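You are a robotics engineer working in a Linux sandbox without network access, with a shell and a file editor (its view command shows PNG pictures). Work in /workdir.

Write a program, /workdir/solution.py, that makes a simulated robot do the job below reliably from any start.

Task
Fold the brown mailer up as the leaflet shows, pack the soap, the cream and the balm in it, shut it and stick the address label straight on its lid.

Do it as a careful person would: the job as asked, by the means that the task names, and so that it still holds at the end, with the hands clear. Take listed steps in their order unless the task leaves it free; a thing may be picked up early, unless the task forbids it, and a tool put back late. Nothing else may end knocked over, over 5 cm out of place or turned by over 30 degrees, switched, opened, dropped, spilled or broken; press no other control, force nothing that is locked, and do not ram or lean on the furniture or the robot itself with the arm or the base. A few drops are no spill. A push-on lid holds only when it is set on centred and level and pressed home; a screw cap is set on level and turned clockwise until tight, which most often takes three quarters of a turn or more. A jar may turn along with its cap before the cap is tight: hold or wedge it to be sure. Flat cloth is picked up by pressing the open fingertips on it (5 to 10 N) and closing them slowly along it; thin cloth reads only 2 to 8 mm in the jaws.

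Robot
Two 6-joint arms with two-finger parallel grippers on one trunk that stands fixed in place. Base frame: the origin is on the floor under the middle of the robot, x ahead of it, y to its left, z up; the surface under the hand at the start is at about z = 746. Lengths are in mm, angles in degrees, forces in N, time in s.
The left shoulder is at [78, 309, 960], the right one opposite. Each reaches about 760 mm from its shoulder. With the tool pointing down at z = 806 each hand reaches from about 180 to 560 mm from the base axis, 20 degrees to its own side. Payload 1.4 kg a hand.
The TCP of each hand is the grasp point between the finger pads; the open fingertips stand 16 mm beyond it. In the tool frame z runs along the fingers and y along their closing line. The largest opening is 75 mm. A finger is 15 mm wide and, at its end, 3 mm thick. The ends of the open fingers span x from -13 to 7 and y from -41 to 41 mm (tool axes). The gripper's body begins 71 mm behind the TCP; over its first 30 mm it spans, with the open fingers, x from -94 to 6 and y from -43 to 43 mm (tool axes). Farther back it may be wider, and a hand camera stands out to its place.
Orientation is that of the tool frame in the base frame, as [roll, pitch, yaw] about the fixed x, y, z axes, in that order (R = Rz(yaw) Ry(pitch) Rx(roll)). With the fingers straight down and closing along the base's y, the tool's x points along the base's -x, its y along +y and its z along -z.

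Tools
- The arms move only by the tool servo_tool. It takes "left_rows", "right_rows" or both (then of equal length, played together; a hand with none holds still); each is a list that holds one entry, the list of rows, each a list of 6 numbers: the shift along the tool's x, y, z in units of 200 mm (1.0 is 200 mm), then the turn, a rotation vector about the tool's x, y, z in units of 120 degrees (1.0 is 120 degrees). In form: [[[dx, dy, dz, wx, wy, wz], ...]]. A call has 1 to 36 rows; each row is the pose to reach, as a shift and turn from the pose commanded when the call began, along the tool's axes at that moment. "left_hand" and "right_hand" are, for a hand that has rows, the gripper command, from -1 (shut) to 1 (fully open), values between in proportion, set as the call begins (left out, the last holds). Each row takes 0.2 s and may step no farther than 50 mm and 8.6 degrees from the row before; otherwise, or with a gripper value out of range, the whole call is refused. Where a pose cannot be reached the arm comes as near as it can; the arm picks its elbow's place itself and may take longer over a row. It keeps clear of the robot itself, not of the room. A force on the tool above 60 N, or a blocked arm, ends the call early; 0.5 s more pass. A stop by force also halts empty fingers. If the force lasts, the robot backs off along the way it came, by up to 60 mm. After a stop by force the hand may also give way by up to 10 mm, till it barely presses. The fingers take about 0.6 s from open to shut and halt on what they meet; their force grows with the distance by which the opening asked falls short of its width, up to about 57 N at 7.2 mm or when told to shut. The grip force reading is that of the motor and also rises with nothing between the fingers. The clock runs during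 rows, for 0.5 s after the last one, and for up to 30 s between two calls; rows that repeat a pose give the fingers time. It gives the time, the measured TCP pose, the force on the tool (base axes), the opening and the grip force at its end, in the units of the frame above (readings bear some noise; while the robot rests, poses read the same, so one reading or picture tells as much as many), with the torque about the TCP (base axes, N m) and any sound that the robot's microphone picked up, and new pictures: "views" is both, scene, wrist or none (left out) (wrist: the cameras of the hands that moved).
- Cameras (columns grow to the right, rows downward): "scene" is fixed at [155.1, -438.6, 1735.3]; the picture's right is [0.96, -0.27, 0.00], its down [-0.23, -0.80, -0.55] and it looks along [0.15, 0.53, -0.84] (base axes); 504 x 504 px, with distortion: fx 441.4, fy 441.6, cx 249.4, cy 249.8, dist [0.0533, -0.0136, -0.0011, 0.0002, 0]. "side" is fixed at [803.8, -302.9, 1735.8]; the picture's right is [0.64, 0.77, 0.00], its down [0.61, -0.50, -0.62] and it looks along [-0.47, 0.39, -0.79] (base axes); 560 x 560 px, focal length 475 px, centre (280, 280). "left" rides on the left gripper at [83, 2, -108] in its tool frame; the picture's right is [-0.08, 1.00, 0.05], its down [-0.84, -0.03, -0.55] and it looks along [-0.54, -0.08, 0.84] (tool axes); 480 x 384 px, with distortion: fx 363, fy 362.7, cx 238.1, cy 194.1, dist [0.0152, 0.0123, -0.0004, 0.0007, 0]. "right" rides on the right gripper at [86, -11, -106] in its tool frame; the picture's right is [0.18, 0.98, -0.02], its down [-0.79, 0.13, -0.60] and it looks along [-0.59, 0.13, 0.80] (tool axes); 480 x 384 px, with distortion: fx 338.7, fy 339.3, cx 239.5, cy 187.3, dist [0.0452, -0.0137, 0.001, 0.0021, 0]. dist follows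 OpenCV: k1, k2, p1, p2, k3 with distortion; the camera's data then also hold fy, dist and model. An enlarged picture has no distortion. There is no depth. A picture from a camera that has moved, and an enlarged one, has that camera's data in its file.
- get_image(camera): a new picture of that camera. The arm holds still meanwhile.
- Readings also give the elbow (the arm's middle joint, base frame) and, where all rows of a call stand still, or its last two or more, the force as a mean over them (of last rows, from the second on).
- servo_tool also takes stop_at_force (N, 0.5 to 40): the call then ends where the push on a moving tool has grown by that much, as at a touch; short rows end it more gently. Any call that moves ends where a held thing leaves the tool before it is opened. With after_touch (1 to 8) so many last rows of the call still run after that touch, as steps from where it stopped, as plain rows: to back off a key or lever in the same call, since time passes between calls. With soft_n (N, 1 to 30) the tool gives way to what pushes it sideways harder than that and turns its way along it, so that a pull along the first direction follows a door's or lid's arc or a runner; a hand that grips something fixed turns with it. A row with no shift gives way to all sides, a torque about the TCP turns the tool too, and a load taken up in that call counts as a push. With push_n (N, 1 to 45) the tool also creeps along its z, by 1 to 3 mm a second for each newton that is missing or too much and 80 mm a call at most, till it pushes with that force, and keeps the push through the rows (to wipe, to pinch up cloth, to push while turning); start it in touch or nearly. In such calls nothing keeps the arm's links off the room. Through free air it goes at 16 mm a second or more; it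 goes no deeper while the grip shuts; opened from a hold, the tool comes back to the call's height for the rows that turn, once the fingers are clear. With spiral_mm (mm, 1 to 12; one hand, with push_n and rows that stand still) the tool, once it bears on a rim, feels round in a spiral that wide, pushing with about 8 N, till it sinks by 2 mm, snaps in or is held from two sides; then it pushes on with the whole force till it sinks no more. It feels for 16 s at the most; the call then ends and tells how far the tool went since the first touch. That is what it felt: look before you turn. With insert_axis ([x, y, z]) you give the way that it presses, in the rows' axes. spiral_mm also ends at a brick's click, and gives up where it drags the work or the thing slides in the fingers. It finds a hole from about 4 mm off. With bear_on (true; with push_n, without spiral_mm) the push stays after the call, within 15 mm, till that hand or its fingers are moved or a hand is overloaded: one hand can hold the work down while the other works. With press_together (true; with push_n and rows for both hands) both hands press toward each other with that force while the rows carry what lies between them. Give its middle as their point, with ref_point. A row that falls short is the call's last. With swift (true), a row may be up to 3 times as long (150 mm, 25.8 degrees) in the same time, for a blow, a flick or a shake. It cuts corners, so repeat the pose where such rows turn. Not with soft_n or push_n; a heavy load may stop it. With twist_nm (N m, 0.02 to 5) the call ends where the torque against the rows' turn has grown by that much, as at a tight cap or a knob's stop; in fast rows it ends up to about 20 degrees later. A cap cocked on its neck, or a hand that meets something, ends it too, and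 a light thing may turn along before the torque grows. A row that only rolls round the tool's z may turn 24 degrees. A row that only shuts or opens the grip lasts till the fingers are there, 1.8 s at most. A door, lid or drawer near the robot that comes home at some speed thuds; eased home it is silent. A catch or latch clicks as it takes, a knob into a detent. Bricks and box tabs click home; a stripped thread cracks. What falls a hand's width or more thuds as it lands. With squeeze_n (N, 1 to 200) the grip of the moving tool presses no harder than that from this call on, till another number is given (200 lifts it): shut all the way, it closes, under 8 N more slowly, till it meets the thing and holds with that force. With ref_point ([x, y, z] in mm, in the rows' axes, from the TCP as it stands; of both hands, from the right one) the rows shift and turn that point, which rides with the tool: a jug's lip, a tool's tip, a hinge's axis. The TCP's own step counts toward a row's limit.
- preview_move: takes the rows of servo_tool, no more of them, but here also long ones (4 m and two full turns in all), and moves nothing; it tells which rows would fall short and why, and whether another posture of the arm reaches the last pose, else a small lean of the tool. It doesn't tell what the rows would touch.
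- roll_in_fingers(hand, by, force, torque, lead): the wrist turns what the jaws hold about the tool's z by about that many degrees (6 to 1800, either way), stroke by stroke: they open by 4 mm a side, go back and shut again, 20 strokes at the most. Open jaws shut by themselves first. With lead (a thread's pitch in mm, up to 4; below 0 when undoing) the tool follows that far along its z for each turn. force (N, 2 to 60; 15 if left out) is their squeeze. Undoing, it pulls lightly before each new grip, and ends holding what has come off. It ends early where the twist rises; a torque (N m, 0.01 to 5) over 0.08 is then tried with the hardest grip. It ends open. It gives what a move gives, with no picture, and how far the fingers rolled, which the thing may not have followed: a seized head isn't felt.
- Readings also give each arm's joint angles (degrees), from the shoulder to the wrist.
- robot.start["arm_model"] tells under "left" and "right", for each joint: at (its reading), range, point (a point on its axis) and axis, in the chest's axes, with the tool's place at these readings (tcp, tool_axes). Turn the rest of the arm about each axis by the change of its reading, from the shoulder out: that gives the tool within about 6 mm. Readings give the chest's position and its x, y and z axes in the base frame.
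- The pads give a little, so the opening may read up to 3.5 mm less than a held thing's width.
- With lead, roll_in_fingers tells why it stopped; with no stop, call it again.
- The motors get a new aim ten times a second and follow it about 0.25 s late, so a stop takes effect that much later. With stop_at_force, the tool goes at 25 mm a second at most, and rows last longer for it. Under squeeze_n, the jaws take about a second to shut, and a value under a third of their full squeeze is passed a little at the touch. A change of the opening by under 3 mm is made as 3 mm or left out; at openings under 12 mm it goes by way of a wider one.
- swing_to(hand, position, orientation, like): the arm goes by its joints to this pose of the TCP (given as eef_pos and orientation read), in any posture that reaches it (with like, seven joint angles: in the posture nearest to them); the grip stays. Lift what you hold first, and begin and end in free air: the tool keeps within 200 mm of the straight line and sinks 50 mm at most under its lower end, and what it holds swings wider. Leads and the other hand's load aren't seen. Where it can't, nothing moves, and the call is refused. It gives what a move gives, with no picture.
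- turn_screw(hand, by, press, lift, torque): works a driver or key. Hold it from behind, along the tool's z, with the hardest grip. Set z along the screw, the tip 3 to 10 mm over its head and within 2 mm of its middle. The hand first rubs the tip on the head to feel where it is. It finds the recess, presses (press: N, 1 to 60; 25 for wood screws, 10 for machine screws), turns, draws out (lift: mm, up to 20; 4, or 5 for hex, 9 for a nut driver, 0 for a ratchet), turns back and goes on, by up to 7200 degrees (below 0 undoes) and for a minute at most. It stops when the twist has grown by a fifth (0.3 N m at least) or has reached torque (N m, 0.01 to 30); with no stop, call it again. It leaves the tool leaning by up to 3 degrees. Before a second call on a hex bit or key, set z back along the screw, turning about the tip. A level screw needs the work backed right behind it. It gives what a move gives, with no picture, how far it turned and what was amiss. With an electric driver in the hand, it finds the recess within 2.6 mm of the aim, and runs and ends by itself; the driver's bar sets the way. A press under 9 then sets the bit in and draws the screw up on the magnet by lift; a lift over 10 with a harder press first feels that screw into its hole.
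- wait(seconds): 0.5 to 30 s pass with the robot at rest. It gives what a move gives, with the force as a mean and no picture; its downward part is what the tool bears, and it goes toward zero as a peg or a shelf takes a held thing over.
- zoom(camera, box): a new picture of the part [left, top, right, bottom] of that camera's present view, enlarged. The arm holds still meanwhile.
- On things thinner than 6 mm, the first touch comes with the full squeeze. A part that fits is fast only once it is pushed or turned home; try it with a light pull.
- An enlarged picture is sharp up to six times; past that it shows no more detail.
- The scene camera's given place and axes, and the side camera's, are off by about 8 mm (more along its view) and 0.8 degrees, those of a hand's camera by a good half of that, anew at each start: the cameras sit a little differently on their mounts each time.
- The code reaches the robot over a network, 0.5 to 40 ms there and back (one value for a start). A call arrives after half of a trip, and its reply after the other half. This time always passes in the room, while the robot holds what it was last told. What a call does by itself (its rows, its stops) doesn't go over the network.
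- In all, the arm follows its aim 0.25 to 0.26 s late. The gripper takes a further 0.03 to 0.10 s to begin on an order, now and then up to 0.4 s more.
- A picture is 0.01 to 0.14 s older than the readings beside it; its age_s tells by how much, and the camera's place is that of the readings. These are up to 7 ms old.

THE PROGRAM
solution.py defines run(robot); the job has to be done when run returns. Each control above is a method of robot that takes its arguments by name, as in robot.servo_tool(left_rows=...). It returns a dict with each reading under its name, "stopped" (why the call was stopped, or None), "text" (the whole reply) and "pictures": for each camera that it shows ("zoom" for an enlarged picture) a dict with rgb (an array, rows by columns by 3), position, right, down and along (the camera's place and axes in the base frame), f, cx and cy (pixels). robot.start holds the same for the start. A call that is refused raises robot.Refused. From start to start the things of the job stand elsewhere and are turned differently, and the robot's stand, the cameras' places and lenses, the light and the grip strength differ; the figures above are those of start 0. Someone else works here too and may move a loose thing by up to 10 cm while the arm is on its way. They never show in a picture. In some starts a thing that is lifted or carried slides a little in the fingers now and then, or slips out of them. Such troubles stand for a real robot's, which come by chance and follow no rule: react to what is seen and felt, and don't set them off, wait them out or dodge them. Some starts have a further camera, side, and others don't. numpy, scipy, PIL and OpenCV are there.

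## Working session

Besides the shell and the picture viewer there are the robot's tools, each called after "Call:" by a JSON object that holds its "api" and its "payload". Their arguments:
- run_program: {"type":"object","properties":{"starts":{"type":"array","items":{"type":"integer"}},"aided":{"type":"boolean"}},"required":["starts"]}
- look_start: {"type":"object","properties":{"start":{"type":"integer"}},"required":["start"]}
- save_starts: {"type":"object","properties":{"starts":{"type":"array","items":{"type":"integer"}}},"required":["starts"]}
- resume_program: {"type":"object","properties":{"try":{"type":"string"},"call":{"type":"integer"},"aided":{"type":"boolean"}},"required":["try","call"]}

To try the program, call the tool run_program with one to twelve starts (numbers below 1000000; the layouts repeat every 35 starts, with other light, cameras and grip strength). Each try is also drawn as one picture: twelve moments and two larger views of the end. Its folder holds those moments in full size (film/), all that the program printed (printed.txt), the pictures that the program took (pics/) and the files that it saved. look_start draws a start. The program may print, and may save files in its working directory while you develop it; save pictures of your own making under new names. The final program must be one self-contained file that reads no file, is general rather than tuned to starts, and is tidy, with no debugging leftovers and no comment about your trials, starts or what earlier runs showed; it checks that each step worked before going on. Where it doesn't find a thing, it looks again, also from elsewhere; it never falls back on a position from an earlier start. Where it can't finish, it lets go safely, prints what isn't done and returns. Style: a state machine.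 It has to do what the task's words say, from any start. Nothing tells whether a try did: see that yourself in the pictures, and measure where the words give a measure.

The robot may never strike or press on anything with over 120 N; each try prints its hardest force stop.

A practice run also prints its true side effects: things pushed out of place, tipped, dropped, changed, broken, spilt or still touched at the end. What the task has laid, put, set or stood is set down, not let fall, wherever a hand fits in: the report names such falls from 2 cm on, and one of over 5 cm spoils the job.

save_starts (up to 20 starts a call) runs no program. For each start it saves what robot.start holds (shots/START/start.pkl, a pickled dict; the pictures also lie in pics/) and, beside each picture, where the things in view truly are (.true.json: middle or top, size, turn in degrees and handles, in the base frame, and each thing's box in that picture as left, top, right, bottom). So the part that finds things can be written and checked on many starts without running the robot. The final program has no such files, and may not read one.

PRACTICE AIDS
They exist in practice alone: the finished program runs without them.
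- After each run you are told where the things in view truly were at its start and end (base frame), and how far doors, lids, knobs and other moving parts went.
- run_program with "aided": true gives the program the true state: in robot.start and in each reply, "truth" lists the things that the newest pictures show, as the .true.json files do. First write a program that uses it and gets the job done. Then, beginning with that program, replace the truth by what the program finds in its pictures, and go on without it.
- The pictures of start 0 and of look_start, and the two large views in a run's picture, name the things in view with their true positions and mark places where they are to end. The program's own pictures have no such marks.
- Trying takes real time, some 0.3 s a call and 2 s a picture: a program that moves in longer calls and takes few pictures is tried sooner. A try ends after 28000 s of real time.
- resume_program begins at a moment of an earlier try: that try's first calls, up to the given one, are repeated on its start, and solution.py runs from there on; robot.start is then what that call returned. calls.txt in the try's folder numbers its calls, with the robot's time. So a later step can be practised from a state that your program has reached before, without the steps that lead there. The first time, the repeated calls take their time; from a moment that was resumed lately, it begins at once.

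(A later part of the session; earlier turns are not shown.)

Call:
{"api": "resume_program", "payload": {"try": "038_start31", "call": 107, "aided": true}}

```text
start 31: the program ran to its end; ended at 286 s after 20 calls; force stops 0; side effects: order right side is still touched; order right inner is still touched; picture: runs/047_start31/film.png
truly, at the start (base frame, mm): brown mailer middle [376.0, -38.0, 746.0], turned -91.0 degrees; soap middle [579.0, 367.0, 759.0], turned -118.0 degrees; brown mailer inside top [380.0, -38.0, 747.0], turned -91.0 degrees; cream middle [484.0, 358.0, 760.0], turned 49.0 degrees; balm middle [420.0, 368.0, 759.0], turned -140.0 degrees; address label middle [374.0, -398.0, 819.0], turned -81.0 degrees; label feeder middle [399.0, -394.0, 782.0], turned -81.0 degrees; teal t-shirt middle [297.0, -599.0, 781.0], its own corners (two of the hem, then the upper outer ends) [[291.0, -678.0, 746.0], [285.0, -605.0, 746.0], [393.0, -556.0, 745.0], [210.0, -647.0, 745.0]], the middle of its top edge [315.0, -516.0, 749.0], 19% lying open; brown mailer right inner wall middle [374.0, -237.0, 746.0], turned to 0.0 degrees (shut 90.0, open 0.0); brown mailer right wall top middle [374.0, -203.0, 746.0], turned to 0.0 degrees (shut 90.0, open 0.0); washcloth middle [508.0, -575.0, 766.0], its own corners [[493.0, -622.0, 747.0], [571.0, -539.0, 747.0], [474.0, -552.0, 784.0], [410.0, -638.0, 747.0]], 28% lying open; brown mailer right front ear middle [288.0, -157.0, 746.0], turned to -0.0 degrees (shut 90.0, open 0.0); brown mailer right outer wall middle [375.0, -168.0, 746.0], turned to -0.0 degrees (shut 90.0, open 0.0); order board middle [484.0, 379.0, 747.0], turned -88.0 degrees; brown mailer right back ear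 middle [462.0, -159.0, 746.0], turned to 0.0 degrees (shut 90.0, open 0.0); left drawer of the table middle [431.0, 290.0, 649.0], slid to 0.0 (shut 0.0, open 310.0)
truly, at the end (base frame, mm): brown mailer middle [380.0, -32.0, 746.0], turned -92.0 degrees; soap middle [579.0, 367.0, 759.0], turned -118.0 degrees; brown mailer inside top [384.0, -32.0, 747.0], turned -92.0 degrees; cream middle [484.0, 358.0, 760.0], turned 49.0 degrees; balm middle [420.0, 368.0, 759.0], turned -140.0 degrees; address label middle [374.0, -398.0, 819.0], turned -81.0 degrees; brown mailer right inner wall middle [374.0, -231.0, 746.0], turned to -0.3 degrees (shut 90.0, open 0.0); brown mailer right wall top middle [375.0, -197.0, 746.0], turned to 0.3 degrees (shut 90.0, open 0.0); brown mailer left lid wing middle [431.0, 77.0, 864.0], turned to -5.3 degrees (shut 90.0, open 0.0); brown mailer left back ear middle [453.0, 79.0, 778.0], turned to -43.5 degrees (shut 90.0, open 0.0); brown mailer right outer wall middle [376.0, -162.0, 746.0], turned to -0.0 degrees (shut 90.0, open 0.0); brown mailer right back ear middle [446.0, -147.0, 778.0], turned to -43.5 degrees (shut 90.0, open 0.0); brown mailer lid middle [426.0, -33.0, 863.0], turned to -6.0 degrees (shut 90.0, open 0.0); brown mailer back wall middle [432.0, -33.0, 777.0], turned to 98.1 degrees (shut 90.0, open 0.0); brown mailer right front ear middle [299.0, -142.0, 773.0], turned to -43.7 degrees (shut 90.0, open 0.0); brown mailer right lid wing middle [422.0, -143.0, 863.0], turned to -0.0 degrees (shut 90.0, open 0.0)
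truly, parts that move: brown mailer right inner wall turns from 90 (shut) to 0 (open) degrees: 0 at the start, -0.4 to 0 on the way, -0.3 at the end; brown mailer right wall top turns from 90 (shut) to 0 (open) degrees: 0 at the start, 0 to 0.4 on the way, 0.3 at the end; brown mailer right front ear turns from 90 (shut) to 0 (open) degrees: -0 at the start, -78.1 to -0 on the way, -43.7 at the end; brown mailer right outer wall turns from 90 (shut) to 0 (open) degrees: -0 at the start, -0 to -0 on the way, -0 at the end; brown mailer right back ear turns from 90 (shut) to 0 (open) degrees: 0 at the start, -77.9 to 0 on the way, -43.5 at the end; left drawer of the table slides from 0 (shut) to 310 (open) mm: 0 at the start, 0 to 0 on the way, 0 at the end; brown mailer front wall turns from 90 (shut) to 0 (open) degrees: 82.3 at the start, 81.6 to 162.6 on the way, 81.7 at the end; brown mailer left front ear turns from 90 (shut) to 0 (open) degrees: -1 at the start, -78.1 to -1 on the way, -43.7 at the end
```

```bash
cd /workdir && tools/n | cut -c1-250
```

```text
[108 217s] look [-5.1 5.1 1. ] back=80 box[381, -32, 746] yaw-2 tilt0 front=82
[108 217s] choose left (-1, 20, 0) [0. 0. 0.]
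[110 227s] front l at [-4.7 25.1 40.9] err [-1.2 -0.9 5.3] F [-4. 0.8 6.9] w 26.10 Lfront ear=-5 Rfront ear=-5 front=139
[111 228s] front pressed l at [-4.8 24.5 38.1] err [-1.3 -1.5 2.6] F [-2. -0.6 9.8] w 25.70 Lfront ear=-9 Rfront ear=-9 front=141
[112 229s] front pressed l at [-3.4 24.6 34.4] err [ 0.2 -1.4 -1.2] F [-5.9 -0.1 19.2] w 25.70 Lfront ear=-16 Rfront ear=-16 front=145
[113 231s] front pressed l at [-3.6 26.7 27.8] err [-0.1 0.7 -7.7] F [-5. -0.8 28.4] w 25.40 Lfront ear=-28 Rfront ear=-28 front=150
[114 241s] front pressed l at [ 1.9 25.7 19.3] err [ 5.4 -0.3 -16.2] F [-2.1 -1.8 23. ] w 25.40 Lfront ear=-78 Rfront ear=-78 front=163
[116 245s] front l at [-62.4 28. 84.8] err [1.1 2. 0.4] F [ 0.2 -0.4 -1.3] w 26.10 Lfront ear=-44 Rfront ear=-44 front=95
[117 246s] look [0. 0. 0.] 
[117 246s] plan left ['74/66/-144', '69/55/-144', '65/44/-144', '64/33/-144', '60/22/-144', '60/11/-144'] [0.4 0.4 0.3 0.3 0.2 0.2]
[117 246s] search left 4 [12. -1.2]
[120 266s] back l at [11.9 40.7 44.6] err [-1.4 5.7 6.4] F [0.7 1.2 5.4] w 0.00 Lback ear=-7 Llid wing=-5 Rback ear=-7 back=140 lid=3
[121 267s] back pressed l at [10.5 40.8 40.1] err [-2.8 5.8 1.9] F [1.4 1.4 9.8] w 0.00 Lback ear=-11 Rback ear=-11 back=142
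[122 268s] back pressed l at [ 6.4 41.3 35.1] err [-6.9 6.3 -3.1] F [ 3.5 2.5 18.6] w 0.00 Lback ear=-19 Rback ear=-19 back=146
[123 270s] back pressed l at [ 0. 43.8 27. ] err [-13.3 8.8 -11.2] F [ 7.2 0.3 27.1] w 0.00 Lback ear=-31 Rback ear=-31 back=150 lid=-3
[124 280s] back pressed l at [-4.3 43.5 17.6] err [-17.7 8.5 -20.6] F [ 6.7 -0.6 24. ] w 0.00 Lback ear=-78 Rback ear=-78 back=162 front=82 lid=-19
[126 285s] back l at [88.2 72.2 83.4] err [ 0.2 0.2 -1.7] F [-9.1 -1.1 1.5] w 0.00 Lback ear=-44 Rback ear=-44 back=98 box[380, -32, 746] yaw-2 tilt0 lid=-6
[127 286s] look [-1. -0. 0.] 
[127 286s] back=98
[127 286s] == CHECKPOINT walls 
[127 286s] wall 121 cpu 3
```

```bash
cd /workdir
python3 - <<'E'
s=open('/workdir/src/h_walls.py').read()
old=s[s.index("    def bear_down("):s.index("    def set_back(self):")]
new='''    def bear_down(self, hand, wall, spot=TIP):
        """Press a wall on over while its ears give way, and keep it there until its crease has set."""
        arm, force = self.arms[hand], 20.0
        push = unit(self.panel(wall, {wall: OVERBEND})[:3, 2] - 2.2 * EZ)
        for _ in range(8):
            self.rig.press(hand, force * push, 5)
            u, _, z = apply(inv(self.place) @ arm.pose, spot)
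            along = DEPTH + (u if wall == "front" else -u)
            angle = 180 - math.degrees(math.atan2(z - 5, along))
            st(self, f"{wall} {force:.0f} N {angle:.0f}", hand)  # TRACE
            force = np.clip(force + np.clip(1.3 * (SET_AT - angle), -7, 5) - 1.5, 5, 30)
        self.rig.press(hand, 3 * push, 3)
        self.angles.update({wall: 88, f"left {wall} ear": -14, f"right {wall} ear": -14})

'''
s=s.replace(old,new).replace("OVERBEND = 140.0","OVERBEND, SET_AT = 140.0, 150.0")
s=s.replace('self.bear_down(hand, "front")','self.bear_down(hand, "front", vec(0, pick[0] * opening / 2, TIP[2]))')
s=s.replace('''    def set_back(self):
''','''    def set_back(self):
        self.hold("right", 0, -188, 36, [{"back": a} for a in range(70, 145, 8)], 72)
''')
old=s[s.index("    def crease("):s.index("    def bear_down(")]
new='''    def crease(self, hand, panel, point, shapes, force, seconds, rest):
        """Push on a panel's outer face so that the mailer goes through these shapes, and ease back to one of them."""
        stops = [self.behind(panel, point, a, 10 * (i == 0)) for i, a in enumerate(shapes)]
        poses = self.plan(hand, stops)
        self.go(hand, poses[0], 0)
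        self.shove(hand, poses, [-force * s.normal * min(1, i / 3) for i, s in enumerate(stops)], 35)
        st(self, panel, hand)  # TRACE
        self.rig.call("wait", seconds=seconds)
        self.rig.line(hand, poses[rest:-1][::-1], 45)
        st(self, panel, hand)  # TRACE

    def square_back(self, hand):
        self.crease(hand, "lid", (175, SIGN[hand] * 70), [{"back": self.angles["back"]}, {"back": 91}], 2.5, 0.5, 0)
        self.angles["back"] = 88

'''
s=s.replace(old,new)
old=s[s.index("    def fold_ears("):]
new='''    def fold_ear(self, side, wall):
        """The push is low on the ear, so that it hardly tips the wall that carries it."""
        ear, end = f"{side} {wall} ear", 157
        now, upright = self.angles.get(ear, 0.0), self.angles[wall]
        steps = np.linspace(now, end, 1 + math.ceil((end - now) / 24))
        sunk = min(upright, 76) if wall == "back" else upright
        shapes = [{ear: a, wall: np.interp(a, (90, end), (upright, sunk))} for a in steps]
        point = (70 if wall == "back" else -68, SIGN[side] * 139)
        self.crease(side, ear, point, shapes, 2.0, 8, max(0, np.searchsorted(steps, 86) - 1))
        self.angles.update({ear: 93, wall: sunk})
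'''
s=s.replace(old,new)
open('/workdir/src/h_walls.py','w').write(s)

s=open('/workdir/src/i_sides.py').read()
s=s.replace(s[s.index("    def pinch_ears("):s.index("    def follow(")],"")
s=s.replace('''        edge = INNER_END if self.angles.get(hand + " outer", 0) < 45 else WIDTH
''','').replace("SIGN[hand] * edge, 0)","SIGN[hand] * WIDTH, 0)")
s=s.replace("tilt = np.interp(outer, (10, 90), (45, 25))","tilt = np.interp(outer, (10, 90), (40, 25))")
s=s.replace('''        under = fork(self.flap_rim(hand, -2), s, 60, 45, 0, -14, 5)
        self.go(hand, shifted(under, 26 * crease[:3, 1]), 60)
        self.heel(other(hand), 4.5)
        st(self, "heeled", other(hand))  # TRACE
        self.rig.line(hand, [under, shifted(under, 15 * EZ)], 40)
        self.heel(other(hand), 0)
''','''        self.go(hand, fork(crease, s, 50, 40, 0, 180, 75), 50)
        self.heel(other(hand), 12)
        st(self, "heeled", other(hand))  # TRACE
        self.rig.line(hand, [fork(crease, s, 50, 40, 0, *tip) for tip in ((150, 56), (108, 38))], 50)
        self.heel(other(hand), 0)
        crease = self.rim("bottom", (-2, s * WIDTH), s * 90)
''')
s=s.replace("for force in (6, 12, 20, 30, 40):","for force in (6, 14, 24):")
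s=s.replace("self.rig.play({hand: [astride(lean, 9, 28, 0)] * 5}, {hand: 0}, squeeze_n=7)","self.rig.play({hand: [astride(lean, 9, 28, 0)] * 5}, {hand: 0}, squeeze_n=12)")
open('/workdir/src/i_sides.py','w').write(s)
E
cat > exp/e15.py <<'E'
def main(robot):
    job=revive(SideFolder,robot); rig=job.rig; true_obstacles(job)
    true_look(job)
    job.set_back(); true_look(job)
    job.set_front(); true_look(job); checkpoint(job,'walls')
    for w in ('back','front'): job.fold_ear('left',w); true_look(job)
    job.lift_off('right',40)
    job.take_front('left',[{'back':88}]); job.carry('left',placed(390,40,0)); true_look(job); checkpoint(job,'held')
    for w in ('back','front'): job.fold_ear('right',w); true_look(job)
    job.square_back('right'); true_look(job); checkpoint(job,'ears')
    job.raise_flap('right'); job.angles.update({'right outer':40,'right top':25,'right inner':8}); true_look(job); checkpoint(job,'flap up')
    job.roll_flap('right'); note(rig.heard); job.park('right'); snap(job,130,at=(0,-60,40)); checkpoint(job,'rolled')
E
ls runs/037_start31/ck*; tools/bm e15 037_start31/ck_91.pkl 31 33 | cut -c1-220
```

```text
runs/037_start31/ck_105.pkl
runs/037_start31/ck_91.pkl
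runs/037_start31/ck_98.pkl
[92 0s] hold right -20/30/160 0.57
[94 8s] plan left ['81/77/-162', '74/66/-162', '69/55/-162', '65/44/-162', '64/33/-162', '60/22/-162', '60/11/-162'] [1.  0.8 0.3 0.3 0.2 0.2 0.2]
[107 32s] choose left (-1, 20, 0) [0. 0. 0.]
[107 32s] search left 5 [12. 12.]
[122 77s] == CHECKPOINT walls TRUE 
[122 77s] plan left ['83/55/162', '83/55/162', '83/55/162', '83/55/162', '97/55/180', '111/55/-162', '125/55/-144', '138/55/-144', '138/55/-144'] [0.  0.4 0.3 0.2 0.2 0.2 0.2 0.3 0.3]
[127 91s] plan left ['127/33/-108', '127/33/-108', '127/33/-108', '127/33/-108', '127/33/-108', '106/33/-108', '106/33/-108', '106/33/-108', '85/33/-108'] [0.  0.4 0.3 0.3 0.3 0.3 0.4 0.4 0.4]
[134 106s] choose left (-1, 40, 56) [0.]
[139 117s] == CHECKPOINT held TRUE 
[139 117s] plan right ['-69/55/-162', '-69/55/-162', '-69/55/-162', '-83/55/180', '-97/55/162', '-111/55/144', '-125/55/126', '-125/55/126', '-125/55/126'] [0.1 0.4 0.3 0.3 0.2 0.2 0.2 0.3 0.3]
[144 128s] plan right ['-106/33/108', '-131/44/108', '-131/44/108', '-131/44/108', '-115/44/126', '-98/44/144', '-98/44/144', '-98/44/144', '-98/44/144'] [0.  0.4 0.3 0.2 0.2 0.2 0.3 0.4 0.4]
[149 139s] plan right ['-74/66/162', '-74/66/162'] [0.1 0.4]
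[149 139s] search right 4 [4.7 7.7]
[154 148s] == CHECKPOINT ears TRUE 
[154 148s] choose right (35,) [0. 0. 0.]
[162 163s] == CHECKPOINT flap up TRUE 
[162 163s] choose right (48,) [0.2 0.1 0.2]
[162 163s] search right 4 [10.2  6.8]
[168 179s] == CHECKPOINT light TRUE 
[169 181s] 
[170 182s] 
[171 183s] 
[174 187s] 
[177 190s] == CHECKPOINT rolled TRUE 
[177 190s] wall 13 cpu 20
```

Call:
{"api": "resume_program", "payload": {"try": "037_start31", "call": 91, "aided": true}}

```text
start 31: the program ran to its end; ended at 392 s after 86 calls; force stops 0; side effects: order front is still touched; picture: runs/048_start31/film.png
truly, at the start (base frame, mm): brown mailer middle [376.0, -38.0, 746.0], turned -91.0 degrees; soap middle [579.0, 367.0, 759.0], turned -118.0 degrees; brown mailer inside top [380.0, -38.0, 747.0], turned -91.0 degrees; cream middle [484.0, 358.0, 760.0], turned 49.0 degrees; balm middle [420.0, 368.0, 759.0], turned -140.0 degrees; address label middle [374.0, -398.0, 819.0], turned -81.0 degrees; label feeder middle [399.0, -394.0, 782.0], turned -81.0 degrees; teal t-shirt middle [297.0, -599.0, 781.0], its own corners (two of the hem, then the upper outer ends) [[291.0, -678.0, 746.0], [285.0, -605.0, 746.0], [393.0, -556.0, 745.0], [210.0, -647.0, 745.0]], the middle of its top edge [315.0, -516.0, 749.0], 19% lying open; brown mailer right inner wall middle [374.0, -237.0, 746.0], turned to 0.0 degrees (shut 90.0, open 0.0); brown mailer right wall top middle [374.0, -203.0, 746.0], turned to 0.0 degrees (shut 90.0, open 0.0); washcloth middle [508.0, -575.0, 766.0], its own corners [[493.0, -622.0, 747.0], [571.0, -539.0, 747.0], [474.0, -552.0, 784.0], [410.0, -638.0, 747.0]], 28% lying open; brown mailer right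 front ear middle [288.0, -157.0, 746.0], turned to -0.0 degrees (shut 90.0, open 0.0); brown mailer right outer wall middle [375.0, -168.0, 746.0], turned to -0.0 degrees (shut 90.0, open 0.0); order board middle [484.0, 379.0, 747.0], turned -88.0 degrees; brown mailer right back ear middle [462.0, -159.0, 746.0], turned to 0.0 degrees (shut 90.0, open 0.0); left drawer of the table middle [431.0, 290.0, 649.0], slid to 0.0 (shut 0.0, open 310.0)
truly, at the end (base frame, mm): brown mailer middle [393.0, 43.0, 746.0], turned -91.0 degrees; soap middle [579.0, 367.0, 759.0], turned -118.0 degrees; brown mailer inside top [397.0, 43.0, 747.0], turned -91.0 degrees; cream middle [484.0, 358.0, 760.0], turned 49.0 degrees; balm middle [420.0, 368.0, 759.0], turned -140.0 degrees; address label middle [374.0, -398.0, 819.0], turned -81.0 degrees; brown mailer front wall middle [336.0, 44.0, 777.0], turned to 89.6 degrees (shut 90.0, open 0.0); brown mailer left front ear middle [362.0, 135.0, 776.0], turned to 97.4 degrees (shut 90.0, open 0.0); brown mailer left back ear middle [427.0, 134.0, 777.0], turned to 97.4 degrees (shut 90.0, open 0.0); brown mailer left outer wall middle [394.0, 173.0, 747.0], turned to 1.5 degrees (shut 90.0, open 0.0); brown mailer back wall middle [451.0, 42.0, 777.0], turned to 86.8 degrees (shut 90.0, open 0.0); brown mailer left wall top middle [394.0, 208.0, 748.0], turned to 0.1 degrees (shut 90.0, open 0.0); brown mailer lid middle [455.0, 42.0, 864.0], turned to 0.4 degrees (shut 90.0, open 0.0); brown mailer right front ear middle [360.0, -52.0, 776.0], turned to 89.3 degrees (shut 90.0, open 0.0); brown mailer left lid wing middle [459.0, 152.0, 864.0], turned to -5.4 degrees (shut 90.0, open 0.0); brown mailer right inner wall middle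 [392.0, -67.0, 820.0], turned to 36.0 degrees (shut 90.0, open 0.0)
truly, parts that move: brown mailer right inner wall turns from 90 (shut) to 0 (open) degrees: 0 at the start, -0.3 to 64.7 on the way, 36 at the end; brown mailer right wall top turns from 90 (shut) to 0 (open) degrees: 0 at the start, 0 to 98.8 on the way, 62.8 at the end; brown mailer right front ear turns from 90 (shut) to 0 (open) degrees: -0 at the start, -28.7 to 165.3 on the way, 89.3 at the end; brown mailer right outer wall turns from 90 (shut) to 0 (open) degrees: -0 at the start, -0 to 90.5 on the way, 55.8 at the end; brown mailer right back ear turns from 90 (shut) to 0 (open) degrees: 0 at the start, -37 to 160.6 on the way, 89.5 at the end; left drawer of the table slides from 0 (shut) to 310 (open) mm: 0 at the start, 0 to 0 on the way, 0 at the end; brown mailer left inner wall turns from 90 (shut) to 0 (open) degrees: 0 at the start, 0 to 16.2 on the way, 4.4 at the end; brown mailer left outer wall turns from 90 (shut) to 0 (open) degrees: -0 at the start, -0 to 13.4 on the way, 1.5 at the end
```

```bash
cd /workdir && tools/n | grep -v "plan \|search\|choose" | sed 's/ F \[[^]]*\]//' | cut -c1-200; python3 tools/show.py -c 3 -s 400
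```

```text
[92 147s] look [-5.1 5. 1. ] Llid wing=-5 back=51 box[375, -33, 746] yaw0 tilt0 front=27
[92 147s] hold right -20/30/160 0.57
[96 164s] back l at [ 5.9 44. 46.2] err [-7.7 9. 7.6] w 0.00 Lback ear=-8 Rback ear=-8 back=141 box[374, -33, 746] yaw0 tilt0 lid=6
[97 165s] back 20 N 152 l at [-1.1 45.8 35.6] err [-14.7 10.8 -2.9] w 0.00 Lback ear=-19 Rback ear=-19 back=146 lid=15
[98 167s] back 16 N 153 l at [-1.5 44.4 34.5] err [-15. 9.4 -4.1] w 0.00 Lback ear=-29 Rback ear=-29 back=149 lid=12
[99 168s] back 10 N 153 l at [-1. 44.2 34.5] err [-14.6 9.2 -4.1] w 0.00 Lback ear=-35 Rback ear=-35 lid=9
[100 170s] back 5 N 151 l at [-0.1 43.4 36.2] err [-13.7 8.4 -2.4] w 0.00 Lback ear=-37 Rback ear=-37 lid=6
[101 171s] back 5 N 150 l at [ 1.6 43. 36.2] err [-12. 8. -2.3] w 0.00 
[102 173s] back 5 N 150 l at [ 1.6 43. 36.2] err [-12. 8. -2.3] w 0.00 
[103 174s] back 5 N 150 l at [ 1.6 43. 36.2] err [-12. 8. -2.3] w 0.00 
[104 176s] back 5 N 150 l at [ 1.6 43. 36.2] err [-12. 8. -2.3] w 0.00 
[106 180s] back l at [89.8 70.8 82.3] err [-0.5 -1.2 -0.4] w 0.00 Lback ear=-18 Rback ear=-18 back=89 lid=2
[107 181s] look [-1. -0. 0.] 
[111 208s] front l at [-7.6 27. 39.3] err [-4. 1. 3.7] w 26.10 Lfront ear=-3 Rfront ear=-4 box[375, -33, 746] yaw0 tilt0 front=138
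[112 209s] front 20 N 147 l at [-6.9 26.8 33.1] err [-3.4 0.8 -2.5] w 25.70 Lfront ear=-11 Rfront ear=-11 front=143
[113 211s] front 22 N 151 l at [-5.5 26.7 30.3] err [-1.9 0.7 -5.2] w 25.70 Lfront ear=-21 Rfront ear=-21 front=147
[114 212s] front 19 N 153 l at [-4.1 26.4 29.9] err [-0.6 0.4 -5.6] w 25.70 Lfront ear=-28 Rfront ear=-28 front=149
[115 214s] front 14 N 153 l at [-3.8 26.4 30.2] err [-0.3 0.4 -5.3] w 25.70 
[116 215s] front 9 N 152 l at [-3.6 26.8 31.3] err [-0.1 0.8 -4.2] w 26.10 
[117 217s] front 5 N 150 l at [-3.7 26.7 33. ] err [-0.1 0.7 -2.5] w 25.70 front=147
[118 218s] front 5 N 150 l at [-3.7 26.8 33.1] err [-0.2 0.8 -2.4] w 25.70 Lfront ear=-26 Rfront ear=-26
[119 220s] front 5 N 150 l at [-3.7 26.8 33.1] err [-0.2 0.8 -2.4] w 25.70 
[121 224s] front l at [-63.6 26.4 84.7] err [-0.2 0.4 0.2] w 26.10 Lfront ear=-12 Rfront ear=-12 front=87
[122 224s] look [0. 0. 0.] 
[122 224s] == CHECKPOINT walls 
[124 239s] left back ear l at [45.8 57. 21.1] err [6.7 0.8 1.4] w 0.00 Lback ear=163 back=75
[126 250s] left back ear l at [ 16.7 115.5 14.4] err [-0.8 -0. -1.5] w 0.00 Lback ear=98 Linner=4
[127 251s] look [0. 0. 0.] 
[129 262s] left front ear l at [-40.8 57. 11.4] err [-6.8 -0. -2.8] w 0.00 Lfront ear=164 front=82
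[131 272s] left front ear l at [-16.8 116.1 13.8] err [ 0.3 1.6 -1.1] w 0.00 Lfront ear=98
[132 273s] look [0. 0. 0.] 
[136 284s] took l at [-58.4 39.5 41.4] err [-1.9 1.5 -1.6] w 2.30 box[374, -30, 746] yaw0 tilt0 front=90
[139 289s] look [0.2 3. 0.3] box[393, 37, 746] yaw-1 tilt0
[139 289s] == CHECKPOINT held 
[141 299s] right back ear r at [ 41.8 -56.9 21.7] err [ 2.6 -0.5 1.4] w 0.00 Rback ear=161
[143 310s] right back ear r at [ 21.8 -114.3 24. ] err [-0.2 0.6 -1. ] w 0.00 Rback ear=96
[144 311s] look [0. 0. 0.] 
[146 322s] right front ear r at [-38.9 -57. 11.4] err [-6.7 0.5 -1.8] w 0.00 Rfront ear=165 box[393, 38, 746] yaw-1 tilt0
[148 333s] right front ear r at [ -17.1 -112.7 13.5] err [-0.9 0.6 0.3] w 0.00 Rfront ear=98
[149 334s] look [-0. 1. 0.] 
[151 342s] lid r at [ 58.5 -69. 118.3] err [-1.2 1. -1.9] w 0.00 back=92
[153 344s] lid r at [102.7 -68.7 110.3] err [-0.5 1.3 -1.7] w 0.00 back=89
[154 345s] look [-0. 1. 0.] 
[154 345s] == CHECKPOINT ears 
[156 349s] heeled l at [-56.5 53.2 53.8] err [ 0. 2. -0.2] w 2.30 Louter=10 box[394, 46, 766] yaw-1 tilt11
[158 353s] under r at [ -3.7 -189.4 52.5] err [-2.7 0.9 -1.5] w 49.90 Louter=2 Rinner=7 Router=14 Rtop=8 box[393, 43, 746] yaw-1 tilt0
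[159 358s] flap up r at [ -0.4 -37.5 83.1] err [ 1.6 -6.9 -3.1] w 30.00 Rinner=12 Router=90 Rtop=69
[161 366s] flap eased r at [ -2.8 -173.8 83.8] err [-0.8 -0.7 -1.1] w 30.00 Rinner=0 Router=36 Rtop=33
[162 367s] look [ 2. 2.9 -0.3] 
[162 367s] == CHECKPOINT flap up 
[164 376s] over r at [ 24.7 -89.8 43.6] err [-3.3 -5.9 -6.1] w 62.00 Rinner=18 Router=90 Rtop=98
[165 377s] pinch r at [ 27.9 -75.2 41.8] err [-0.1 -1.3 1.1] w 52.30 Rinner=20
[166 378s] pinch r at [ 29.9 -82.7 33.7] err [ 1.9 -0.9 3.1] w 35.50 Rfront ear=95 Rinner=43
[167 380s] pinch r at [ 29.4 -88.3 30.9] err [1.4 1.5 2.9] w 21.80 Rback ear=92 Rfront ear=93 Rinner=63
[168 381s] light r at [ 30.3 -90. 32.5] err [2.3 5.3 4.5] w 21.10 Rback ear=90 Rfront ear=90
[168 381s] == CHECKPOINT light 
[169 382s] press r at [ 29.4 -90.3 29. ] err [ 1.4 5. 11. ] w 21.40 
[169 382s] 
[170 384s] press r at [ 28.8 -91.8 24. ] err [0.8 3.5 6. ] w 21.80 
[170 384s] 
[171 385s] press r at [ 24.4 -94.4 14. ] err [-3.6 0.9 -3.9] w 22.20 
[171 385s] 
[173 387s] open r at [ 30.9 -88.2 25. ] err [2.9 7.1 7. ] w 30.40 Rinner=60
[174 388s] off r at [ 26.7 -93.7 89. ] err [-1.3 1.6 1. ] w 30.40 Rinner=39 Router=56 Rtop=63
[174 388s] 
[177 392s] == CHECKPOINT rolled Rinner=36 back=87
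[177 392s] wall 492 cpu 14
/workdir/runs/048_start31 2
```

View /workdir/view/a.png

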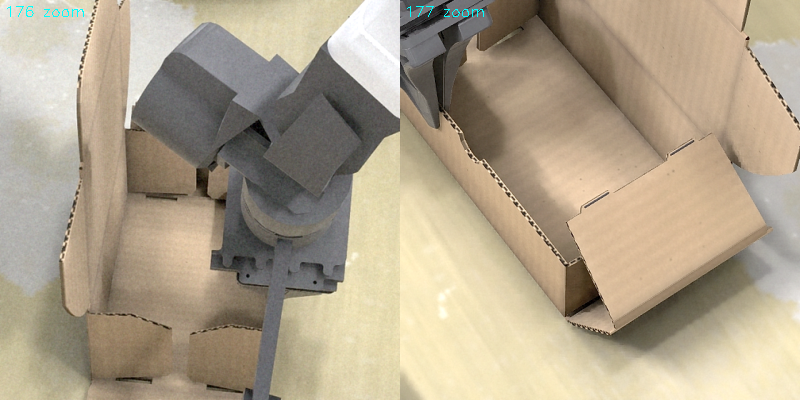

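```bash
cd /workdir
python3 - <<'E'
s=open('/workdir/src/i_sides.py').read()
old=s[s.index("        self.rig.play({hand: [astride(lean, 9, 28, 0)] * 5}"):]
new='''        self.rig.play({hand: [astride(lean, 9, 26, 0)] * 5}, {hand: 0})
        st(self, "shut", hand); note(self.rig.heard)  # TRACE
        touch = 66 - 79 * math.cos(math.radians(lean)) + 6.5 * math.sin(math.radians(lean))
        if "click" not in self.rig.heard:
            self.rig.grip(hand, 0, squeeze_n=9)
            for force in (14, 26):
                self.shove(hand, [astride(lean, 9, touch, 0)] * 3, [-force * EZ] * 3, 30)
                st(self, "press", hand); note(self.rig.heard)  # TRACE
            self.rig.grip(hand, 0, squeeze_n=200)
        self.rig.heard = ""
        self.rig.grip(hand, 24)
        st(self, "open", hand)  # TRACE
        self.rig.grip(hand, 0)
        self.angles.update({f"{hand} {part}": 90.0 for part in ("outer", "top", "inner", "front ear", "back ear")})

    def let_go(self, hand, opening=36, height=55):
        self.rig.grip(hand, opening, 2)
        self.rig.line(hand, [shifted(self.arms[hand].goal, height * EZ)])
'''
s=s.replace(old,new)
open('/workdir/src/i_sides.py','w').write(s)
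E
cat > exp/e16.py <<'E'
def main(robot):
    job=revive(SideFolder,robot); rig=job.rig; true_obstacles(job)
    job.roll_flap('right'); job.follow('left'); job.grasp=inv(job.place)@job.arms['right'].pose; job.let_go('left'); true_look(job); checkpoint(job,'right done')
    job.carry('right',placed(390,-30,0))
    job.raise_flap('left'); job.angles.update({'left outer':40,'left top':25,'left inner':8}); true_look(job); checkpoint(job,'flap up')
    job.roll_flap('left'); job.let_go('right'); job.let_go('left'); job.park('right'); job.park('left'); snap(job,130,at=(0,0,60)); true_look(job); checkpoint(job,'rolled')
E
tools/bm e16 048_start31/ck_162.pkl 31 33 | cut -c1-220
```

```text
[162 0s] choose right (48,) [0.  0.3 0.3]
[162 0s] search right 4 [12.   7.7]
[168 13s] 
[170 16s] 
[171 17s] 
[177 22s] == CHECKPOINT right done TRUE 
[178 25s] choose left (30,) [0.  0.1 0.4]
[186 42s] == CHECKPOINT flap up TRUE 
[186 42s] choose left (44,) [4.5 4.5 4.5]
[186 42s] q[ 19  15 163 -52  80  39] margin 12 plate -4 table 47 mate 229 bottom 38 boxes [8, 99, 445, 322]
[186 42s] rolled') | lean, = self.choose(hand, [(b / 50, (b,)) for b in (44, 48)], | [(lambda b: over(b, *steps[0]), self.angles, wide), | (lambda b: over(b, *steps[-1]), self.angles, wide), | (lambda b: astride(b, 12, 2
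[186 42s] wall 1 cpu 2
```

```bash
cd /workdir && python3 - <<'E'
s=open('/workdir/src/i_sides.py').read()
s=s.replace('''            return fork(crease, s, wide, tilt, -s * lean, *tip)
''','''            less = np.interp(outer + roll, (80, 200), (lean - 22, 0))
            return shifted(fork(crease, s, wide, tilt, s * (less - lean), *tip), -1.2 * less * self.place[:3, 0])
''')
open('/workdir/src/i_sides.py','w').write(s)
E
tools/bm e16 048_start31/ck_162.pkl 31 33 | grep -v "s\] $" | cut -c1-220
```

```text
[162 0s] choose right (48,) [0.  0.3 0.3]
[177 20s] == CHECKPOINT right done TRUE 
[178 23s] choose left (30,) [0.  0.1 0.4]
[186 40s] == CHECKPOINT flap up TRUE 
[186 40s] choose left (44,) [4.6 4.5 4.5]
[186 40s] q[ 13  11 149 -13  62  27] margin 26 plate -5 table 52 mate 231 bottom 38 boxes [8, 98, 450, 309]
[186 40s] rolled') | lean, = self.choose(hand, [(b / 50, (b,)) for b in (44, 48)], | [(lambda b: over(b, *steps[0]), self.angles, wide), | (lambda b: over(b, *steps[-1]), self.angles, wide), | (lambda b: astride(b, 12, 2
[186 40s] wall 0 cpu 1
```

View /workdir/view/d.png

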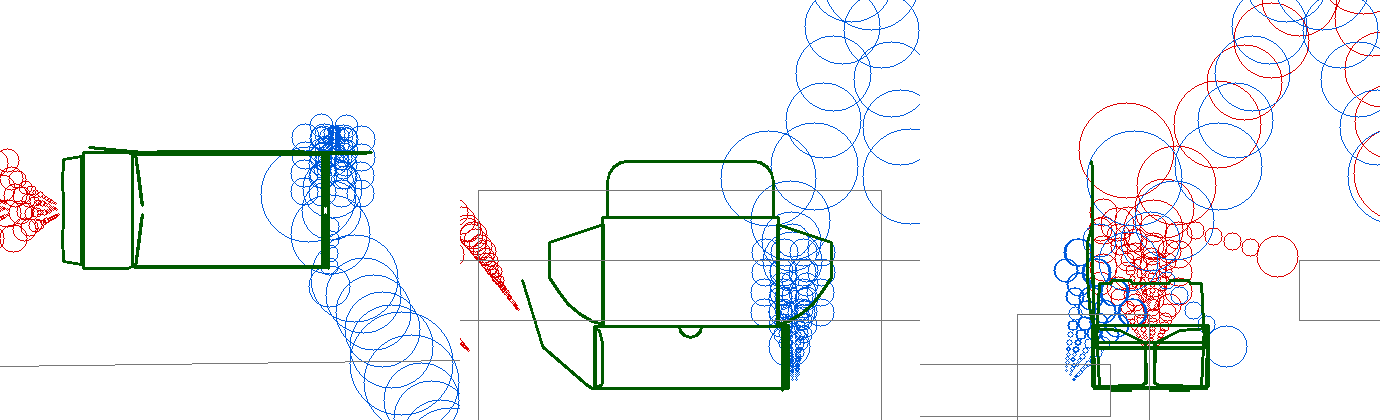

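```bash
cd /workdir && sed -i "s/s.r\[h+'_eef_pos'\]=list(a.aim\[:3,3\]); s.r\[h+'_orientation'\]=list(Rotation.from_matrix(a.aim\[:3,:3\])/T=a.chain.links(a.wanted)[0]; s.r[h+'_eef_pos']=list(T[:3,3]); s.r[h+'_orientation']=list(Rotation.from_matrix(T[:3,:3])/" tools/mock.py && tools/bm e16 048_start31/ck_162.pkl 31 33 | grep -v "s\] $" | cut -c1-220
```

```text
[162 0s] choose right (48,) [0.  0.3 0.3]
[177 20s] == CHECKPOINT right done TRUE 
[178 23s] choose left (35,) [0. 0. 0.]
[186 38s] == CHECKPOINT flap up TRUE 
[186 38s] choose left (48,) [0.  0.3 0.5]
[207 66s] == CHECKPOINT rolled TRUE 
[207 66s] wall 1 cpu 1
```

Call:
{"api": "resume_program", "payload": {"try": "048_start31", "call": 162, "aided": true}}

```text
start 31: the program ran to its end; ended at 444 s after 45 calls; force stops 0; side effects: none; picture: runs/049_start31/film.png
truly, at the start (base frame, mm): brown mailer middle [376.0, -38.0, 746.0], turned -91.0 degrees; soap middle [579.0, 367.0, 759.0], turned -118.0 degrees; brown mailer inside top [380.0, -38.0, 747.0], turned -91.0 degrees; cream middle [484.0, 358.0, 760.0], turned 49.0 degrees; balm middle [420.0, 368.0, 759.0], turned -140.0 degrees; address label middle [374.0, -398.0, 819.0], turned -81.0 degrees; label feeder middle [399.0, -394.0, 782.0], turned -81.0 degrees; teal t-shirt middle [297.0, -599.0, 781.0], its own corners (two of the hem, then the upper outer ends) [[291.0, -678.0, 746.0], [285.0, -605.0, 746.0], [393.0, -556.0, 745.0], [210.0, -647.0, 745.0]], the middle of its top edge [315.0, -516.0, 749.0], 19% lying open; brown mailer right inner wall middle [374.0, -237.0, 746.0], turned to 0.0 degrees (shut 90.0, open 0.0); brown mailer right wall top middle [374.0, -203.0, 746.0], turned to 0.0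 degrees (shut 90.0, open 0.0); washcloth middle [508.0, -575.0, 766.0], its own corners [[493.0, -622.0, 747.0], [571.0, -539.0, 747.0], [474.0, -552.0, 784.0], [410.0, -638.0, 747.0]], 28% lying open; brown mailer right front ear middle [288.0, -157.0, 746.0], turned to -0.0 degrees (shut 90.0, open 0.0); brown mailer right outer wall middle [375.0, -168.0, 746.0], turned to -0.0 degrees (shut 90.0, open 0.0); order board middle [484.0, 379.0, 747.0], turned -88.0 degrees; brown mailer right back ear middle [462.0, -159.0, 746.0], turned to 0.0 degrees (shut 90.0, open 0.0); left drawer of the table middle [431.0, 290.0, 649.0], slid to 0.0 (shut 0.0, open 310.0)
truly, at the end (base frame, mm): brown mailer middle [388.0, -27.0, 746.0], turned -92.0 degrees; soap middle [579.0, 367.0, 759.0], turned -118.0 degrees; brown mailer inside top [392.0, -27.0, 747.0], turned -92.0 degrees; cream middle [484.0, 358.0, 760.0], turned 49.0 degrees; balm middle [420.0, 368.0, 759.0], turned -140.0 degrees; address label middle [374.0, -398.0, 819.0], turned -81.0 degrees; label feeder middle [399.0, -394.0, 782.0], turned -81.0 degrees; teal t-shirt middle [297.0, -599.0, 781.0], its own corners (two of the hem, then the upper outer ends) [[291.0, -678.0, 746.0], [285.0, -605.0, 746.0], [393.0, -556.0, 745.0], [210.0, -647.0, 745.0]], the middle of its top edge [315.0, -516.0, 749.0], 19% lying open; order board middle [484.0, 379.0, 747.0], turned -88.0 degrees; brown mailer right lid wing middle [443.0, -139.0, 864.0], turned to 0.2 degrees (shut 90.0, open 0.0); washcloth middle [508.0, -575.0, 766.0], its own corners [[493.0, -622.0, 747.0], [571.0, -539.0, 747.0], [474.0, -552.0, 784.0], [410.0, -638.0, 747.0]], 28% lying open; brown mailer right wall top middle [385.0,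 -122.0, 809.0], turned to 86.7 degrees (shut 90.0, open 0.0); right drawer of the table middle [392.0, -309.0, 649.0], slid to 0.0 (shut 0.0, open 310.0); brown mailer right front ear middle [354.0, -121.0, 776.0], turned to 89.5 degrees (shut 90.0, open 0.0); brown mailer right outer wall middle [385.0, -126.0, 778.0], turned to 89.6 degrees (shut 90.0, open 0.0); brown mailer right inner wall middle [385.0, -119.0, 778.0], turned to 92.6 degrees (shut 90.0, open 0.0)
truly, parts that move: brown mailer right inner wall turns from 90 (shut) to 0 (open) degrees: 0 at the start, -0.3 to 110.2 on the way, 92.6 at the end; brown mailer right wall top turns from 90 (shut) to 0 (open) degrees: 0 at the start, 0 to 98.8 on the way, 86.7 at the end; brown mailer right front ear turns from 90 (shut) to 0 (open) degrees: -0 at the start, -28.7 to 165.3 on the way, 89.5 at the end; brown mailer right outer wall turns from 90 (shut) to 0 (open) degrees: -0 at the start, -0 to 90.5 on the way, 89.6 at the end; brown mailer right back ear turns from 90 (shut) to 0 (open) degrees: 0 at the start, -37 to 160.6 on the way, 89.5 at the end; left drawer of the table slides from 0 (shut) to 310 (open) mm: 0 at the start, 0 to 0 on the way, 0 at the end; brown mailer left lid wing turns from 90 (shut) to 0 (open) degrees: -5.2 at the start, -5.4 to -5.1 on the way, -5.4 at the end; brown mailer front wall turns from 90 (shut) to 0 (open) degrees: 26.9 at the start, 26 to 148.8 on the way, 89.6 at the end
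```

```bash
cd /workdir && cat > tools/nn <<'E'
#!/bin/sh
cd /workdir; tools/n | grep -v "plan \|search\|choose\|s\] $" | sed 's/ F \[[^]]*\]//' | cut -c1-${1:-200}; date
E
tools/nn; python3 tools/show.py -c 3 -s 400
```

```text
[164 374s] over r at [ 22.2 -89.8 40.9] err [-5.8 -5.9 -8.8] w 62.00 Lback ear=97 Lfront ear=97 Rback ear=95 Rfront ear=98 Rinner=20 Router=90 Rtop=99 back=88 box[393, 43, 746] yaw-1 tilt0 front=90
[165 375s] pinch r at [ 26.2 -74.5 40. ] err [-1.8 -0.5 -0.7] w 52.30 Rinner=22
[166 376s] pinch r at [ 28.6 -82.3 32.9] err [ 0.6 -0.5 2.3] w 35.50 Rfront ear=95 Rinner=44
[167 377s] pinch r at [ 29.2 -88.6 29.7] err [1.2 1.2 1.7] w 22.20 Rback ear=92 Rfront ear=93 Rinner=65 Rtop=95 box[393, 43, 746] yaw0 tilt0
[168 378s] shut r at [ 30.4 -93.9 31.9] err [2.4 1.4 5.9] w 8.60 Rback ear=90 Rfront ear=90 Rinner=110 Rtop=70 box[394, 44, 746] yaw0 tilt0
[170 381s] !! {'heard': 'click, click'}
[170 381s] press r at [ 26.9 -95. 16.7] err [-1.1 0.3 -1.3] w 9.40 Rinner=98 Rtop=82
[170 381s] click, click
[171 382s] press r at [ 21.8 -98.1 7.1] err [ -6.2 -2.8 -10.8] w 9.40 Rinner=95 Rtop=86
[171 382s] click, click
[173 384s] open r at [ 28.3 -94. 18. ] err [0.4 1.3 0. ] w 23.80 
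[177 389s] look [1.9 3.4 0.4] 
[177 389s] == CHECKPOINT right done 
[180 396s] heeled r at [ 25.6 -97.5 18.1] err [-2. -1.8 -0.8] w 8.60 Linner=4 box[392, -35, 766] yaw0 tilt12
[182 399s] under l at [ -0.4 188.7 52.4] err [-1.7 0.7 -1.7] w 49.50 Linner=10 Louter=13 Ltop=6 box[392, -31, 749] yaw0 tilt2
[183 404s] flap up l at [ 0.5 35.8 83.8] err [ 2.5 5.2 -2.3] w 29.60 Linner=16 Ltop=69 box[392, -32, 747] yaw0 tilt1
[185 413s] flap eased l at [ -2. 173.2 85.4] err [0. 0.1 0.4] w 29.60 Linner=5 Llid wing=-5 Louter=36 Ltop=34
[186 414s] look [3.4 3.3 0.4] 
[186 414s] == CHECKPOINT flap up 
[188 420s] over l at [20.4 88.1 42.7] err [-6.7 4.2 -8.4] w 61.60 Linner=20 Louter=90 Ltop=98 box[392, -32, 746] yaw0 tilt0
[189 421s] pinch l at [27.5 75. 40.2] err [ 0.2 1.1 -1.9] w 51.90 Lback ear=95 Linner=22 box[391, -32, 746] yaw0 tilt0
[190 422s] pinch l at [29.6 81.5 34.5] err [ 2.1 -0.3 2.4] w 35.90 Lfront ear=95 Linner=41 box[391, -33, 746] yaw0 tilt0
[191 423s] pinch l at [30.6 88. 31.4] err [ 3.1 -1.8 1.9] w 21.40 Lback ear=92 Lfront ear=92 Linner=62 box[391, -34, 746] yaw0 tilt0
[192 425s] shut l at [31.9 88.3 33. ] err [ 4.3 -7. 5.5] w 17.90 Lback ear=90 Lfront ear=89 Linner=76 Ltop=89 box[392, -34, 746] yaw-1 tilt0
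[194 427s] press l at [29.9 89.5 26. ] err [ 2.2 -5.8 6.6] w 19.10 
[195 428s] press l at [25.7 90.6 13.5] err [-2. -4.7 -6. ] w 21.80 
[197 431s] open l at [29.8 96.1 19. ] err [ 2.1 0.8 -0.4] w 23.80 Linner=100 Ltop=80 box[391, -34, 746] yaw0 tilt0
[198 433s] !! {'heard': 'click, click'}
[207 444s] look [-4.1 4.9 -2. ] Rinner=93 box[388, -27, 746] yaw-2 tilt0
[207 444s] == CHECKPOINT rolled 
[207 444s] wall 166 cpu 2
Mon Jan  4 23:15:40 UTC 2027
/workdir/runs/049_start31 2
```

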